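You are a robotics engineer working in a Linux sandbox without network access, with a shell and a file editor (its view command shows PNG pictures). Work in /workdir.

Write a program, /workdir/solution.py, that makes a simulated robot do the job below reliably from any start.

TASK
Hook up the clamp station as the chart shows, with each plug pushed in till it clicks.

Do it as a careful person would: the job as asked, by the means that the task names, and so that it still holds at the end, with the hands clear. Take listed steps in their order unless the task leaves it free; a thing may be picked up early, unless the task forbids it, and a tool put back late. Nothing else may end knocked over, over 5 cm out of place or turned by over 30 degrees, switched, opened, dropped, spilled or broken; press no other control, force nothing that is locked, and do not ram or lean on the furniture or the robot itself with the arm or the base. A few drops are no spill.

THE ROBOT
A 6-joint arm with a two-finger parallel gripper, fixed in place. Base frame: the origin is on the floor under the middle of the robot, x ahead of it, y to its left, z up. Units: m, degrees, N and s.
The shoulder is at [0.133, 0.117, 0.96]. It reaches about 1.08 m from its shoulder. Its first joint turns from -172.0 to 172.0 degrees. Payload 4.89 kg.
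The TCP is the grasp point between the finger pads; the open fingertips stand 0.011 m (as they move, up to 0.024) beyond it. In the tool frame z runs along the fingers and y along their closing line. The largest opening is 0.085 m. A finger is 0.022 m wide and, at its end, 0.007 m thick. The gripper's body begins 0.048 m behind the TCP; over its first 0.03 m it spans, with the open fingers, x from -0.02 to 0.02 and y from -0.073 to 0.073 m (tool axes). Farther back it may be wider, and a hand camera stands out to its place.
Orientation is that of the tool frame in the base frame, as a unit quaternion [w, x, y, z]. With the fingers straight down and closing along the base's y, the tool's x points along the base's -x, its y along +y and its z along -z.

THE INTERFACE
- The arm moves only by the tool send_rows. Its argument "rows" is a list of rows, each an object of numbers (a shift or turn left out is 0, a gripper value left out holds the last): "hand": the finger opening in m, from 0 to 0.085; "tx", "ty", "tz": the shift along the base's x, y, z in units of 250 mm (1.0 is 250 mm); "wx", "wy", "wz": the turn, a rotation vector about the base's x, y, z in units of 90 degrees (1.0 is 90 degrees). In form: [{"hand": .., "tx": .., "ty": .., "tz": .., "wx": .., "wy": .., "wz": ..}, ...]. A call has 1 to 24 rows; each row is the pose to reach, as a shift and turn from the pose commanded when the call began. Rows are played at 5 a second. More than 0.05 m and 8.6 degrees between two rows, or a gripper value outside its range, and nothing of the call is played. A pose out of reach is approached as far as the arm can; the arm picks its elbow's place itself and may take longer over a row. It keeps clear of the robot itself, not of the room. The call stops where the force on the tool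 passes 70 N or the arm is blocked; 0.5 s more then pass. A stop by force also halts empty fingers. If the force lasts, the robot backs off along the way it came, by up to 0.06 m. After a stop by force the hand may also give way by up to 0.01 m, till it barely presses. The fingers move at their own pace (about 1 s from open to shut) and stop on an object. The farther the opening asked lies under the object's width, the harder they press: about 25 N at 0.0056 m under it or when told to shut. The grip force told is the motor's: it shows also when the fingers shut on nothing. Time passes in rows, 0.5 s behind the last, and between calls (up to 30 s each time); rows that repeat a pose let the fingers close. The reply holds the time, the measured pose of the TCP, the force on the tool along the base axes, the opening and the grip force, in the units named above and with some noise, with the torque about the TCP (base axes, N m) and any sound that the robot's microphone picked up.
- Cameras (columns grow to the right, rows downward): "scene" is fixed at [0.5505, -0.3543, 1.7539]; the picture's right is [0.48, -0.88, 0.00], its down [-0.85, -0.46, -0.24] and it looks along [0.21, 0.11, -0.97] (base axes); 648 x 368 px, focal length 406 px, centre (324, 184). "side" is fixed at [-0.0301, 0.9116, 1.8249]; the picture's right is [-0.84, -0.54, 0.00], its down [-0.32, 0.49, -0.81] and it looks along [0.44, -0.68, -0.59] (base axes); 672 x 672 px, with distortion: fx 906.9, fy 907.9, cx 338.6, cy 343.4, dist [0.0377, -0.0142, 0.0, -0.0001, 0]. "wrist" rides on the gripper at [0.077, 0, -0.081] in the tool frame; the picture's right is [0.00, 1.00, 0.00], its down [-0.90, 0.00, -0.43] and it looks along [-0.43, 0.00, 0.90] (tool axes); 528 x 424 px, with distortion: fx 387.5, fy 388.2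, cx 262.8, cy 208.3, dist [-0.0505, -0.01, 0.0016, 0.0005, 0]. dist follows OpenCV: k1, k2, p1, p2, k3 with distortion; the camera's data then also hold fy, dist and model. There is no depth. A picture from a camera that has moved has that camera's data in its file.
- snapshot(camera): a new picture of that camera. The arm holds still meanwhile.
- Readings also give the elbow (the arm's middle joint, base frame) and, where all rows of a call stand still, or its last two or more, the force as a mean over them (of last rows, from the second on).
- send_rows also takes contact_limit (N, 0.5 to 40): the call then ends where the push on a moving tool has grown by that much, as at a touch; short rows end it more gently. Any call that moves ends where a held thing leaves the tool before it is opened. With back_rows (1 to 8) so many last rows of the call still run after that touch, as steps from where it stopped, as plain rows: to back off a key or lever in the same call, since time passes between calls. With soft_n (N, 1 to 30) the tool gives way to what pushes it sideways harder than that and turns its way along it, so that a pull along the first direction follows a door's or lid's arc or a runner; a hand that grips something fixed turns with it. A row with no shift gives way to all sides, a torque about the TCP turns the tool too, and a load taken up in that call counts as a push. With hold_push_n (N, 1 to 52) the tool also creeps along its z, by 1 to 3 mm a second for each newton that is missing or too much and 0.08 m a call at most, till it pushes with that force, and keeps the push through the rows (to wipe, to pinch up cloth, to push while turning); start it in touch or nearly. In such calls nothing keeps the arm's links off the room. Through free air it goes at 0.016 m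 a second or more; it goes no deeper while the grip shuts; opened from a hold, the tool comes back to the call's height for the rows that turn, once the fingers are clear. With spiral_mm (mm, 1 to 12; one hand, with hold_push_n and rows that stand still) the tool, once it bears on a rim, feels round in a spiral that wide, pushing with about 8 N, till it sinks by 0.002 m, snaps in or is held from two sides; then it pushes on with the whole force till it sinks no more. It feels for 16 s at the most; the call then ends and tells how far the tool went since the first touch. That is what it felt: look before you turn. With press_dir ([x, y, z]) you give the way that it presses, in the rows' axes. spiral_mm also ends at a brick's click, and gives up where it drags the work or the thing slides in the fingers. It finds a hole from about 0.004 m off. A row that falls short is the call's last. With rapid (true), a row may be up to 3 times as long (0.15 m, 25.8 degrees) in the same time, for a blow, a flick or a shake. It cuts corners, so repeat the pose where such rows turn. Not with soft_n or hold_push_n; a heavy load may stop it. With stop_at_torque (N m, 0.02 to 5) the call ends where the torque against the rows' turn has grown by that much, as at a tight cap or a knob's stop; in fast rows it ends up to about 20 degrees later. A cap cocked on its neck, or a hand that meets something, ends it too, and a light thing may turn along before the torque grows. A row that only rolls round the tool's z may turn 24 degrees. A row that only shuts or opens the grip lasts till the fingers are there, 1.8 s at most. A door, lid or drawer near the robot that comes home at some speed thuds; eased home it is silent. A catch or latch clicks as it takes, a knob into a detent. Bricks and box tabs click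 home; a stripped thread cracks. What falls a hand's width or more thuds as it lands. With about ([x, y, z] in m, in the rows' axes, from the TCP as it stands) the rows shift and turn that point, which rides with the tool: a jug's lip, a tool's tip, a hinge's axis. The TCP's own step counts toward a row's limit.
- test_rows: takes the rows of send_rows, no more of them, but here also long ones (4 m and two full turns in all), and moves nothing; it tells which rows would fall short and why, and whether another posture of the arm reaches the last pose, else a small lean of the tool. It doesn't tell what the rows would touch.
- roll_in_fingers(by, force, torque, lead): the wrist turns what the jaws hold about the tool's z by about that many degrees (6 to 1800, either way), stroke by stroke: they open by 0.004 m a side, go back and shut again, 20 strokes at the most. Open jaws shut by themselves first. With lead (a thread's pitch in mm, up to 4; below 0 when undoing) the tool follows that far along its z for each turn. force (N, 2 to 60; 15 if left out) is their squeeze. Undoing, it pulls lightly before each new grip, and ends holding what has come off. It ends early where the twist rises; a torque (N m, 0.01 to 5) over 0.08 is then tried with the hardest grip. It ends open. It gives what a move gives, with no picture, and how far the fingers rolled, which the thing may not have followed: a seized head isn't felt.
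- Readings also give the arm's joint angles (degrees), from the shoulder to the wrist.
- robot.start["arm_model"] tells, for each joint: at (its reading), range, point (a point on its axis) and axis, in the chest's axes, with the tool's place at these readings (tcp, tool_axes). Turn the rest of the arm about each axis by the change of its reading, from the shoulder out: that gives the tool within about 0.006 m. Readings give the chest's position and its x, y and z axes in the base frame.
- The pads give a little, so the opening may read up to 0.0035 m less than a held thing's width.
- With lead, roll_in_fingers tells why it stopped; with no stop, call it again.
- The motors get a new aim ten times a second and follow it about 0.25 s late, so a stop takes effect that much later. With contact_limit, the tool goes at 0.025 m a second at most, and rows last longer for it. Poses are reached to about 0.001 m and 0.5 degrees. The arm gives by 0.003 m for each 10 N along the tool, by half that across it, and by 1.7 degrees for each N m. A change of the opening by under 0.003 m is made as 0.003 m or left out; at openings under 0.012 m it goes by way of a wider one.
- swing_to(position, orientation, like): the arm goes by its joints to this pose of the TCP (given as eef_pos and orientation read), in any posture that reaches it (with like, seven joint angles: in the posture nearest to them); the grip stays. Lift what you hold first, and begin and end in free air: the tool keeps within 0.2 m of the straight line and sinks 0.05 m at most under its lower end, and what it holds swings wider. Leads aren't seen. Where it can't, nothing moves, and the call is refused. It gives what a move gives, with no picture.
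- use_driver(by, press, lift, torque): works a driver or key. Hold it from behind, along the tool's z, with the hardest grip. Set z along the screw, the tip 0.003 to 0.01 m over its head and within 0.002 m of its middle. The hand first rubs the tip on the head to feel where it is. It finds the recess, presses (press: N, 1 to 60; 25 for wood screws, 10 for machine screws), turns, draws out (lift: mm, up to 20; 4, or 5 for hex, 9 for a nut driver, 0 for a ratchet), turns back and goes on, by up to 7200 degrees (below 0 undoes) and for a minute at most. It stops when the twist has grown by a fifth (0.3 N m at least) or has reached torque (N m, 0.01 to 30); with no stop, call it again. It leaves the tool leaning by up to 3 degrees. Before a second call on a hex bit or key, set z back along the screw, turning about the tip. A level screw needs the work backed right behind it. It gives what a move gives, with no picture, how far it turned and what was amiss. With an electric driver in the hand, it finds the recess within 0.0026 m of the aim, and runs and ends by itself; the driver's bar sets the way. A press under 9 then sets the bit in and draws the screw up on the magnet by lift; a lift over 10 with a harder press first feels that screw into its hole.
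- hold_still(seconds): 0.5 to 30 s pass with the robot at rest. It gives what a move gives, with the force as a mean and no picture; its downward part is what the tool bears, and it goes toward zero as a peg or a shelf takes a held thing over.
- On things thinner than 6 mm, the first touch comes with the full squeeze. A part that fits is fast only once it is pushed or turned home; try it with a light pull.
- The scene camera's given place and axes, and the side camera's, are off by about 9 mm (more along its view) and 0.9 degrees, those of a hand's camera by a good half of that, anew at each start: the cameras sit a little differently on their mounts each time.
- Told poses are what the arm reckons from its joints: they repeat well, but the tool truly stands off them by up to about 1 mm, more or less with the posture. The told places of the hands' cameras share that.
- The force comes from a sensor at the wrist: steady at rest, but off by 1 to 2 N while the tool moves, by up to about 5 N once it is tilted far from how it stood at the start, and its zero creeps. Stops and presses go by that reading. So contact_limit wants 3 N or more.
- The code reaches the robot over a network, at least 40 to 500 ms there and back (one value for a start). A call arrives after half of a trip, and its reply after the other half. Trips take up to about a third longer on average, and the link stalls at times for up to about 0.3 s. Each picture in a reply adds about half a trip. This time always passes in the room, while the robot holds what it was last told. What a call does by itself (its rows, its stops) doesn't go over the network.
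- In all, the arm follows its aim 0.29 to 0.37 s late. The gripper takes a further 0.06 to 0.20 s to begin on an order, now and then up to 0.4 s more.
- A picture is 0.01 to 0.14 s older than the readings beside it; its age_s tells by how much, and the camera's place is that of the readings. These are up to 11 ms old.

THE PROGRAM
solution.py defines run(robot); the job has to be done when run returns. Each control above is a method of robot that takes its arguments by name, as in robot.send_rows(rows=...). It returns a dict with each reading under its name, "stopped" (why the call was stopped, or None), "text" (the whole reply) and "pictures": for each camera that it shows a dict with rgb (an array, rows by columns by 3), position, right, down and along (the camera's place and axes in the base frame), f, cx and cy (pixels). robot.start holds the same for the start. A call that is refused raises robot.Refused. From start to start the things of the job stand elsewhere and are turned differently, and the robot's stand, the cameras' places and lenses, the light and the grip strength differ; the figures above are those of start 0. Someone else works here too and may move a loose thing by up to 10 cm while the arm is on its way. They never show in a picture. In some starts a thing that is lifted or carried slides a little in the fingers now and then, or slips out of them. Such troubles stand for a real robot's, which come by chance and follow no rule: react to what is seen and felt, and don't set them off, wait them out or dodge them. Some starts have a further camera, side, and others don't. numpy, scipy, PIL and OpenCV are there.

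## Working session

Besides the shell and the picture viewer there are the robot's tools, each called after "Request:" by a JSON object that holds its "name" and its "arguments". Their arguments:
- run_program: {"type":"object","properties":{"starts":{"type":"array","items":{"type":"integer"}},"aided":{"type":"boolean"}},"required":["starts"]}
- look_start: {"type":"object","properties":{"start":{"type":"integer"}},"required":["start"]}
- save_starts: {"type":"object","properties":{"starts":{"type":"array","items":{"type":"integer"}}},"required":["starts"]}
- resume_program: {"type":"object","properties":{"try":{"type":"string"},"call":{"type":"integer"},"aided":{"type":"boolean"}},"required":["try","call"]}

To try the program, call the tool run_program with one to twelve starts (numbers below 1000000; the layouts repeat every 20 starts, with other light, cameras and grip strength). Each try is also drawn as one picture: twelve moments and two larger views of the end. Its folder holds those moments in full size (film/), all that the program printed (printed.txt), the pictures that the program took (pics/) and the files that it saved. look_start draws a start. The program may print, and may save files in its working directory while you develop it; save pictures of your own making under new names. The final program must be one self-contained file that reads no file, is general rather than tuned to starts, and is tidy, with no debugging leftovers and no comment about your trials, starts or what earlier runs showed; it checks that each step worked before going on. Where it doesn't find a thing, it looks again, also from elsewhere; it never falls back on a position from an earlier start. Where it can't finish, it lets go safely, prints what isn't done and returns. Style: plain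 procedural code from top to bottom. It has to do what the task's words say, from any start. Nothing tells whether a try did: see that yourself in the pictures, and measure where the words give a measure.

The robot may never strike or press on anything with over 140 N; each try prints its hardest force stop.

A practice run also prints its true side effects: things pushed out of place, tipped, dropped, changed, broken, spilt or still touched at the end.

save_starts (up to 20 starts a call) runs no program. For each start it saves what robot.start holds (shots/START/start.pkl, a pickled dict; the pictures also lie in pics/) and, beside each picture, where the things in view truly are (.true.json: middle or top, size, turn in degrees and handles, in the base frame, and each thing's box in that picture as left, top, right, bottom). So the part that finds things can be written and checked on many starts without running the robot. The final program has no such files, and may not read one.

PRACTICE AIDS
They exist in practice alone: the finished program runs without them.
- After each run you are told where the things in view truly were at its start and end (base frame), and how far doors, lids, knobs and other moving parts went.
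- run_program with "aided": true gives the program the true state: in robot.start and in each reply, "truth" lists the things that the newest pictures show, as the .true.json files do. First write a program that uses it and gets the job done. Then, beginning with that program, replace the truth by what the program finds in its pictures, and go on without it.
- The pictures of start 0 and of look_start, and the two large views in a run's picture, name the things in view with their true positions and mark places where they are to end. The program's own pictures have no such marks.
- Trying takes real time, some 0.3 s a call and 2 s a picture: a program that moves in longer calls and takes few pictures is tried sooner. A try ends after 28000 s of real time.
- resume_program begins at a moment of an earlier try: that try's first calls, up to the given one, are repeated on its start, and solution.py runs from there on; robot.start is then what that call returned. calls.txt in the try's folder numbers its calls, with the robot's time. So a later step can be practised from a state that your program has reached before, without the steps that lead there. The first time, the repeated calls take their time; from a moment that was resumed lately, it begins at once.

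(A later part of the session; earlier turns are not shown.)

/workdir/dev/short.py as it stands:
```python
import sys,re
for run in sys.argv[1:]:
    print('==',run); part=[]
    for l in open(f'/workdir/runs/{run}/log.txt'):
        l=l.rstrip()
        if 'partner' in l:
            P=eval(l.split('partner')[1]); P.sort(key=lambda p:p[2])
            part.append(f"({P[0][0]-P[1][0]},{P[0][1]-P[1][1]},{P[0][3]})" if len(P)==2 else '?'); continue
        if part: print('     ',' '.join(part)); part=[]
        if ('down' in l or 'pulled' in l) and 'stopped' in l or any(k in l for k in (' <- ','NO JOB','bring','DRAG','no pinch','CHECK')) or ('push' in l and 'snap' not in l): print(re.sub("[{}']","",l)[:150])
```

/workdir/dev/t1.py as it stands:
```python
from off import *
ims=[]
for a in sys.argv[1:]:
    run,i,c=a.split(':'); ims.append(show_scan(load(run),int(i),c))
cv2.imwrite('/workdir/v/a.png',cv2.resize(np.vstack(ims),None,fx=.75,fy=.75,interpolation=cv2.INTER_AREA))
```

```bash
cd /workdir; sed -i 's/re.sub("\[{}.\]","",l)\[:150\]/re.sub(r"[{}\\x27]|ahead: [-.0-9]+, |total: [.0-9]+, |stopped=stopped |the force on the tool ","",l).replace(", ",",")[:130]/' dev/short.py; python dev/short.py 010_start0 010_start2 010_start5 010_start7
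```

```text
== 010_start0
[14|28] VALVE B <- red [-120,161,9,16,0] cost: 0.0,total: 0.195,lean: 15.0,ahead: 0.0,gap: 0.034,side: 1.0
      (2,-8,-33) (-8,56,-2) (-4,15,-24) (6,10,-24)
      (-5,33,-18)
[21|58] CLAMP SHUT <- red [-27,215,9,-18,0] cost: 6.571,total: 7.953,lean: 30.0,ahead: -0.004,gap: 0.028,side: -0.0
[29|86] CLAMP OPEN <- blue [-84,416,9,-31,0] cost: 0.0,total: 3.095,lean: 15.0,ahead: 0.0,gap: 0.034,side: -1.0
[31|95]   bring [  4.3  -2.3 -17.7] F[0.0,0.1,-0.6] gap 0.0 in row 3: the held thing left the tool; the commande
[34|104] CLAMP OPEN <- blue [-83,428,9,-27,0] cost: 0.0,total: 3.206,lean: 15.0,ahead: 0.0,gap: 0.034,side: -1.0
      (11,-16,23) (5,-53,7) (6,-51,7) (5,-83,-3)
      (-20,-83,-9)
[41|134] VALVE A <- blue [-42,224,9,-9,0] cost: 10.402,total: 10.427,lean: 30.0,ahead: 0.0,gap: 0.028,side: 0.0
[49|162] VALVE COIL <- grey [-41,109,9,-2,0] cost: 6.848,total: 7.098,lean: 30.0,ahead: 0.0,gap: 0.034,side: -1.0
      (12,-44,8) (2,-45,9) (3,-44,10) (2,-126,-19)
      (1,-146,-32)
[56|192] BOX 2 <- grey [-22,-11,9,-32,1] cost: 0.42,total: 0.531,lean: 22.0,ahead: 0.0,gap: 0.034,side: 0.0
[64|220] SENSOR F1 <- yellow [-106,-103,9,4,-1] cost: 0.0,total: 2.173,lean: 15.0,ahead: 0.0,gap: 0.034,side: 1.0
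      (0,58,3) (-41,76,10) (-40,75,10) (-34,108,21)
      (-49,113,32)
[71|250] BOX 1 <- yellow [-72,-7,8,32,-1] cost: 9.954,total: 10.486,lean: 30.0,ahead: -0.004,gap: 0.028,side: -0.0
[75|267]   push short 2.1 F[-1.3,1.0,1.0] gap 0.0164 the too=[0.0116,-0.0015,0.0055] in row 10: it sank and bears again,or is held
[78|276] BOX 1 <- yellow [-27,44,52,4,-1] cost: 31.422,total: 0.0,lean: 30.0,ahead: -0.004,gap: 0.034,side: 0.0
[81|286]   push short 3.3 F[-8.8,-1.4,-1.6] gap 0.0164 the too=[0.0023,-0.0021,0.0033] inhand [1.4,0.0,0.7,-2.8,4.5]
[84|295] BOX 1 <- yellow [-28,44,52,4,-1] cost: 29.568,total: 0.0,lean: 30.0,ahead: -0.004,gap: 0.034,side: 0.0
[87|305]   push short 4.4 F[-8.9,12.9,8.4] gap 0.0168 the too=[0.0024,-0.0046,-0.0007] inhand [1.4,0.1,0.8,-1.9,-1.8]
[90|314] BOX 1 <- yellow [-27,43,52,5,1] cost: 28.479,total: 0.0,lean: 30.0,ahead: -0.004,gap: 0.034,side: 0.0
[93|324]   push short 2.6 F[-8.9,1.9,5.0] gap 0.0164 the too=[0.0027,-0.0011,0.0019] inhand [2.1,0.5,1.1,-1.7,4.1]
[96|333] BOX 1 <- yellow [-28,44,52,4,-1] cost: 30.498,total: 0.0,lean: 30.0,ahead: -0.004,gap: 0.034,side: 0.0
[99|343]   push short 3.4 F[-9.1,4.0,4.7] gap 0.0168 the too=[0.002,-0.0012,0.0041] inhand [2.4,0.6,1.8,-2.8,6.4]
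[102|352] BOX 1 <- yellow [-28,45,53,3,-3] cost: 31.461,total: 0.0,lean: 30.0,ahead: -0.004,gap: 0.034,side: 0.0
[105|362]   push short 3.6 F[-7.5,11.2,5.6] gap 0.0168 the too=[0.0026,-0.0033,0.0001] inhand [2.2,-0.2,1.0,-1.0,-0.8]
[108|371] BOX 1 <- yellow [-28,44,53,4,0] cost: 28.868,total: 0.0,lean: 30.0,ahead: -0.004,gap: 0.034,side: 0.0
[111|381]   push short 2.9 F[-6.3,-0.8,6.3] gap 0.0164 the too=[0.0031,-0.0018,-0.0005] inhand [1.9,0.3,0.7,1.1,-1.8]
[114|390] BOX 1 <- yellow [-27,45,51,2,1] cost: 27.628,total: 0.0,lean: 30.0,ahead: -0.004,gap: 0.034,side: 0.0
[117|400]   push short 2.5 F[-7.6,15.6,2.7] gap 0.0168 the too=[0.0021,-0.0036,0.0042] inhand [3.2,1.1,3.2,-2.9,4.8]
[121|411] SENSOR K1 <- green [-87,-184,8,0,-1] cost: 0.42,total: 3.429,lean: 22.0,ahead: 0.0,gap: 0.034,side: -1.0
      (6,-23,17) (-18,-33,16) (-19,-33,16) (-4,-88,-3)
      (-23,-86,-15)
[128|441] BOX 3 <- green [-45,-272,9,-15,-1] cost: 0.0,total: 2.256,lean: 15.0,ahead: 0.0,gap: 0.034,side: 0.0
== 010_start2
[14|28] VALVE B <- red [-73,195,9,17,-1] cost: 0.0,total: 0.138,lean: 15.0,ahead: 0.0,gap: 0.034,side: 1.0
      (-6,16,-22) (-10,27,-15) (-1,23,-17) (13,45,-9)
      (-6,51,-9)
[21|58] CLAMP SHUT <- red [-28,232,8,-9,-1] cost: 0.9,total: 2.111,lean: 30.0,ahead: 0.0,gap: 0.034,side: -0.0
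[29|86] CLAMP OPEN <- blue [-163,370,8,-29,0] cost: 0.0,total: 2.626,lean: 15.0,ahead: 0.0,gap: 0.034,side: -1.0
      (-83,-21,255) (-206,-43,261) (-197,-41,270) (-203,-79,-83)
      (-263,-73,260)
[47|138] NO JOB blue
[51|146] NO JOB blue
[55|154] NO JOB blue
[59|162] NO JOB blue
[63|170] NO JOB blue
[67|178] NO JOB blue
[71|186] NO JOB blue
[76|196] NO JOB blue
[80|204] VALVE COIL <- grey [-120,100,8,-6,0] cost: 0.0,total: 0.338,lean: 15.0,ahead: 0.0,gap: 0.034,side: -1.0
      (-3,-56,-1) (-46,-59,-16) (-35,-58,-13) (-3,-99,-19)
      (-3,-84,-7)
[87|234] DRAG grey [-26,50,8,-7,0] -> [-60,40,9,0,0] at [-87,57,5] cost 5.7
[92|251] BOX 2 <- grey [-63,16,9,-27,-1] cost: 4.183,total: 4.345,lean: 30.0,ahead: -0.004,gap: 0.034,side: 0.0
[100|279] SENSOR F1 <- yellow [-72,-96,8,-18,0] cost: 1.721,total: 3.959,lean: 30.0,ahead: 0.0,gap: 0.034,side: 1.0
      (32,60,-11) (1,60,-10) (0,59,-10) (2,91,2)
      (-21,91,11)
[107|309] BOX 1 <- yellow [-43,-30,8,11,0] cost: 5.121,total: 5.876,lean: 30.0,ahead: 0.0,gap: 0.034,side: -0.0
[115|337] SENSOR K1 <- green [-128,-150,8,11,-1] cost: 0.0,total: 3.345,lean: 15.0,ahead: 0.0,gap: 0.034,side: -1.0
      (-27,-242,-65) (-121,-241,-79) (-83,-138,-52) (-82,-183,-60)
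      (-108,-183,-62)
[126|375] BOX 3 <- green [-129,-367,9,-67,0] cost: 0.0,total: 3.209,lean: 15.0,ahead: 0.0,gap: 0.034,side: -0.0
== 010_start5
[14|28] VALVE B <- red [-89,154,9,0,-1] cost: 0.0,total: 0.273,lean: 15.0,ahead: 0.0,gap: 0.034,side: 1.0
      (0,-7,-36) (-3,46,-13) (-5,47,-13) (5,101,8)
      (-15,95,15)
[21|58] CLAMP SHUT <- red [-37,276,9,15,0] cost: 0.0,total: 0.772,lean: 15.0,ahead: 0.0,gap: 0.034,side: -0.0
[29|86] CLAMP OPEN <- blue [-156,385,9,-6,0] cost: 0.0,total: 2.78,lean: 15.0,ahead: 0.0,gap: 0.034,side: -1.0
      (8,2,33) (-18,-78,-11) (-16,-78,-8) (-15,-111,-18)
      (-40,-109,-26)
[36|116] VALVE A <- blue [-63,198,9,-25,0] cost: 19.43,total: 19.724,lean: 30.0,ahead: 0.0,gap: 0.028,side: -0.0
[40|130] VALVE A <- blue [-61,196,9,-27,0] cost: 31.002,total: 31.309,lean: 30.0,ahead: 0.0,gap: 0.028,side: 0.0
[41|135]   down [-1.9  1.5  8.1] F[-3.4,2.3,4.5] gap 0.0288 in row 8: changed by as much a
[48|152] BOX 2 <- grey [-107,27,9,-5,0] cost: 0.302,total: 0.569,lean: 10.0,ahead: 0.0,gap: 0.034,side: 1.0
      (11,50,-5) (-28,59,5) (-27,59,5) (-24,135,29)
      (-149,183,82)
[59|190] VALVE COIL <- grey [-185,178,9,85,0] cost: 0.145,total: 0.588,lean: 15.0,ahead: 0.0,gap: 0.034,side: 0.0
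[67|218] SENSOR F1 <- yellow [-103,-110,9,-7,0] cost: 0.42,total: 2.517,lean: 22.0,ahead: 0.0,gap: 0.034,side: 1.0
      (18,51,-8) (-29,55,-1) (-29,55,-1) (-18,91,10)
      (-32,91,21)
[74|248] BOX 1 <- yellow [-56,-28,9,20,0] cost: 3.564,total: 4.304,lean: 30.0,ahead: 0.0,gap: 0.028,side: -0.0
[82|276] SENSOR K1 <- green [-94,-164,9,-2,0] cost: 0.0,total: 3.207,lean: 15.0,ahead: 0.0,gap: 0.034,side: -1.0
      (1,-11,22) (-21,-25,22) (-21,-25,22) (-2,-81,1)
      (-21,-81,-9)
[89|306] BOX 3 <- green [-44,-265,8,-8,0] cost: 0.0,total: 2.193,lean: 15.0,ahead: 0.0,gap: 0.034,side: 0.0
== 010_start7
[14|28] VALVE B <- red [-112,178,8,7,-1] cost: 0.0,total: 0.027,lean: 15.0,ahead: 0.0,gap: 0.034,side: 1.0
      (2,3,-27) (-23,60,0) (-23,60,0) (-9,116,16)
      (-34,113,24)
[21|58] CLAMP SHUT <- red [-57,294,9,24,-1] cost: 0.0,total: 0.589,lean: 15.0,ahead: 0.0,gap: 0.034,side: -0.0
[29|86] CLAMP OPEN <- blue [-116,368,8,-4,0] cost: 0.455,total: 3.064,lean: 22.0,ahead: 0.0,gap: 0.034,side: -1.0
      (11,-23,22) (-9,-73,-5) (-9,-73,-4) (-8,-104,-14)
      (-34,-102,-21)
[36|116] VALVE A <- blue [-57,205,9,-21,0] cost: 6.274,total: 6.498,lean: 22.0,ahead: 0.0,gap: 0.028,side: 0.0
[40|130] DRAG blue [-52,202,9,-22,0] -> [-112,232,9,0,0] at [-163,244,6] cost 21.0
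[42|138]   pulled [21.2  5.7  1. ] F[4.6,2.8,0.6] gap 0.005 in row 7: changed by as much a
[49|155] NO JOB blue
[53|163] NO JOB blue
[57|171] NO JOB blue
[61|179] NO JOB blue
[65|187] NO JOB blue
[69|195] NO JOB blue
[73|203] BOX 2 <- grey [-61,59,9,18,0] cost: 0.9,total: 1.485,lean: 30.0,ahead: 0.0,gap: 0.034,side: 1.0
      (-12,73,13) (-33,72,12) (-32,72,12) (-3,91,16)
      (-3,79,7)
[80|233] DRAG grey [-26,79,8,8,0] -> [-60,99,9,0,0] at [-87,72,6] cost 5.8
[85|250] VALVE COIL <- grey [-61,121,8,32,0] cost: 6.581,total: 6.711,lean: 30.0,ahead: -0.004,gap: 0.034,side: -0.0
[89|267]   push short 2.1 F[-2.6,0.9,-1.5] gap 0.0166 the too=[0.0092,-0.002,0.005] in row 10: it sank and bears again,or is held 
[96|284] SENSOR F1 <- yellow [-110,-77,8,-8,-1] cost: 0.0,total: 2.425,lean: 15.0,ahead: 0.0,gap: 0.034,side: 1.0
      (16,84,-5) (-43,87,13) (-43,88,14) (-37,118,25)
      (-56,123,37)
[103|314] DRAG yellow [-80,2,9,37,-1] -> [-110,-48,9,0,0] at [-117,-26,7] cost 4.9
[108|331] BOX 1 <- yellow [-115,36,11,54,-7] cost: 3.105,total: 3.2,lean: 10.0,ahead: 0.0,gap: 0.034,side: -0.0
[116|359] SENSOR K1 <- green [-69,-150,9,17,-1] cost: 1.905,total: 5.254,lean: 30.0,ahead: 0.0,gap: 0.034,side: -1.0
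      (32,21,41) (-19,22,38) (-15,21,49) (-5,-31,30)
      (-15,-39,17)
[123|389] BOX 3 <- green [-37,-223,8,16,-1] cost: 1.79,total: 3.561,lean: 30.0,ahead: 0.0,gap: 0.028,side: 0.0
```

```bash
cd /workdir; sed -n '/^\[71|250\] BOX/,/^\[81/p' runs/010_start0/log.txt | cut -c1-170; sed -n '/^\[85|250\] VALVE/,/^\[96/p' runs/010_start7/log.txt | cut -c1-170;  sed -n '/^\[36|116\] VALVE/,/^\[44/p' runs/010_start5/log.txt | cut -c1-170; sed -n '/^\[36|116\] VALVE/,/^\[49/p' runs/010_start7/log.txt | cut -c1-170; cd dev; python t1.py 010_start0:75:yellow 010_start2:84:grey 010_start5:33:blue 010_start7:42:blue
```

```text
[71|250] BOX 1 <- yellow [-72, -7, 8, 32, -1] {'cost': 9.954, 'total': 10.486, 'lean': 30.0, 'ahead': -0.004, 'gap': 0.028, 'side': -0.0}
[72|253]   hover sc 0.99 e 1.00 d [-0.4 -0.   0.1 -0.4  1.4] err [0.1, 0.6, 0.5, -0.0, 0.4]
[72|255]   down [-0.   0.3  0.3] F[0.9, 1.4, 1.9] gap 0.028
[73|257]   grip F[1.0, 1.7, 2.4] gap 0.0164 inhand [1.0, 0.5, 1.8, -0.7, 0.3]
[74|264]   slide -0.2 tilt 0.0 match 0.86 inhand [0.3, -0.4, 1.5, -0.9, 0.3]
[75|267]   push short 2.1 F[-1.3, 1.0, 1.0] gap 0.0164 the too=[0.0116, -0.0015, 0.0055] stopped=stopped in row 10: it sank and bears again, or is held from  inhand [2.7,
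[78|276]   plug yellow [-27, 44, 52, 4, -1] sc 0.98 e 0.95 cost 31.4 path 20
[78|276] BOX 1 <- yellow [-27, 44, 52, 4, -1] {'cost': 31.422, 'total': 0.0, 'lean': 30.0, 'ahead': -0.004, 'gap': 0.034, 'side': 0.0}
[79|279]   hover sc 0.85 e 0.95 d [-0.2 -0.   0.1 -0.3  1.1] err [0.8, 1.2, 1.2, -0.4, 0.6]
[79|281]   down [ 0.4 -0.7 -0.5] F[0.5, 1.3, 1.3] gap 0.034
[80|283]   grip F[-0.1, 1.0, 1.2] gap 0.0164 inhand [1.1, 0.4, 0.8, 0.8, 0.5]
[81|286]   push short 3.3 F[-8.8, -1.4, -1.6] gap 0.0164 the too=[0.0023, -0.0021, 0.0033] inhand [1.4, 0.0, 0.7, -2.8, 4.5]
[85|250] VALVE COIL <- grey [-61, 121, 8, 32, 0] {'cost': 6.581, 'total': 6.711, 'lean': 30.0, 'ahead': -0.004, 'gap': 0.034, 'side': -0.0}
[86|253]   hover sc 0.97 e 0.99 d [0.9 0.5 0.1 0.3 0.6] err [-0.4, 1.6, -1.3, 0.0, 0.1]
[86|255]   down [0.2 0.5 0.6] F[-1.7, 1.0, 0.3] gap 0.0346
[87|257]   grip F[-1.9, 0.8, 0.1] gap 0.0166 inhand [-0.2, 0.9, 0.4, -0.1, 0.0]
[88|264]   slide 0.0 tilt 2.0 match 0.78 inhand [0.1, 0.3, -0.2, -0.0, -0.2]
[89|267]   push short 2.1 F[-2.6, 0.9, -1.5] gap 0.0166 the too=[0.0092, -0.002, 0.005] stopped=stopped in row 10: it sank and bears again, or is held from  inhand [1.7, 
[92|276]   plug grey [-28, 132, 52, 4, 0] sc 0.95 e 0.96 cost 36.1 path 20
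[96|284]   plug yellow [-110, -77, 8, -8, -1] sc 1.00 e 0.99 cost 0.0 path 20
[36|116] VALVE A <- blue [-63, 198, 9, -25, 0] {'cost': 19.43, 'total': 19.724, 'lean': 30.0, 'ahead': 0.0, 'gap': 0.028, 'side': -0.0}
[37|119]   hover sc 0.99 e 0.99 d [-0.3  0.5  0.  -0.1 -0.1] err [-1.9, 0.3, -0.8, 0.4, -0.3]
[37|121]   down [-0.3  0.1  4.6] F[-4.5, 1.4, 8.4] gap 0.028
[40|130]   plug blue [-61, 196, 9, -27, 0] sc 0.88 e 0.82 cost 31.0 path 1
[40|130] VALVE A <- blue [-61, 196, 9, -27, 0] {'cost': 31.002, 'total': 31.309, 'lean': 30.0, 'ahead': 0.0, 'gap': 0.028, 'side': 0.0}
[41|133]   hover sc 0.99 e 1.00 d [ 0.   0.5 -0.   0.1 -0.2] err [-1.3, 0.9, -0.7, 0.1, -0.3]
[41|135]   down [-1.9  1.5  8.1] F[-3.4, 2.3, 4.5] gap 0.0288 stopped=stopped in row 8: the force on the tool changed by as much a
[44|144]   plug blue [-60, 196, 9, -28, 0] sc 0.87 e 0.83 cost 43.0 path 1
[36|116] VALVE A <- blue [-57, 205, 9, -21, 0] {'cost': 6.274, 'total': 6.498, 'lean': 22.0, 'ahead': 0.0, 'gap': 0.028, 'side': 0.0}
[37|119]   hover sc 1.00 e 1.00 d [0.4 0.1 0.  0.  0. ] err [-1.1, 1.0, -0.3, 0.1, -0.3]
[37|121]   down [-0.2  0.   3.5] F[-4.3, 2.0, 6.5] gap 0.0288
[40|130]   plug blue [-52, 202, 9, -22, 0] sc 0.91 e 0.85 cost 19.1 path 20
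[40|130] DRAG blue [-52, 202, 9, -22, 0] -> [-112, 232, 9, 0, 0] at [-163, 244, 6] cost 21.0
[41|134]   down [ 0.5 -0.1  0.2] F[-1.1, 2.0, 2.8] gap 0.0158
[42|138]   pulled [21.2  5.7  1. ] F[4.6, 2.8, 0.6] gap 0.005 stopped=stopped in row 7: the force on the tool changed by as much a
[49|155] NO JOB blue
75 [0|0]   plug yellow [-27, 44, 52, 4, -1] sc 0.98 e 0.95 cost 31.4 path 20 BOX 1 0 lean 30
84 [0|0]   plug grey [-26, 50, 8, -7, 0] sc 0.99 e 0.96 cost 16.0 path 20 BOX 2 16.5 lean 30
   drag [-87, 57, 5] -> [-60, 40, 9, 0, 0] turn 7 cost 5.7
33 [0|0]   plug blue [-63, 198, 9, -25, 0] sc 0.88 e 0.80 cost 19.4 path 1 VALVE A 19.7 lean 30
42 none
```

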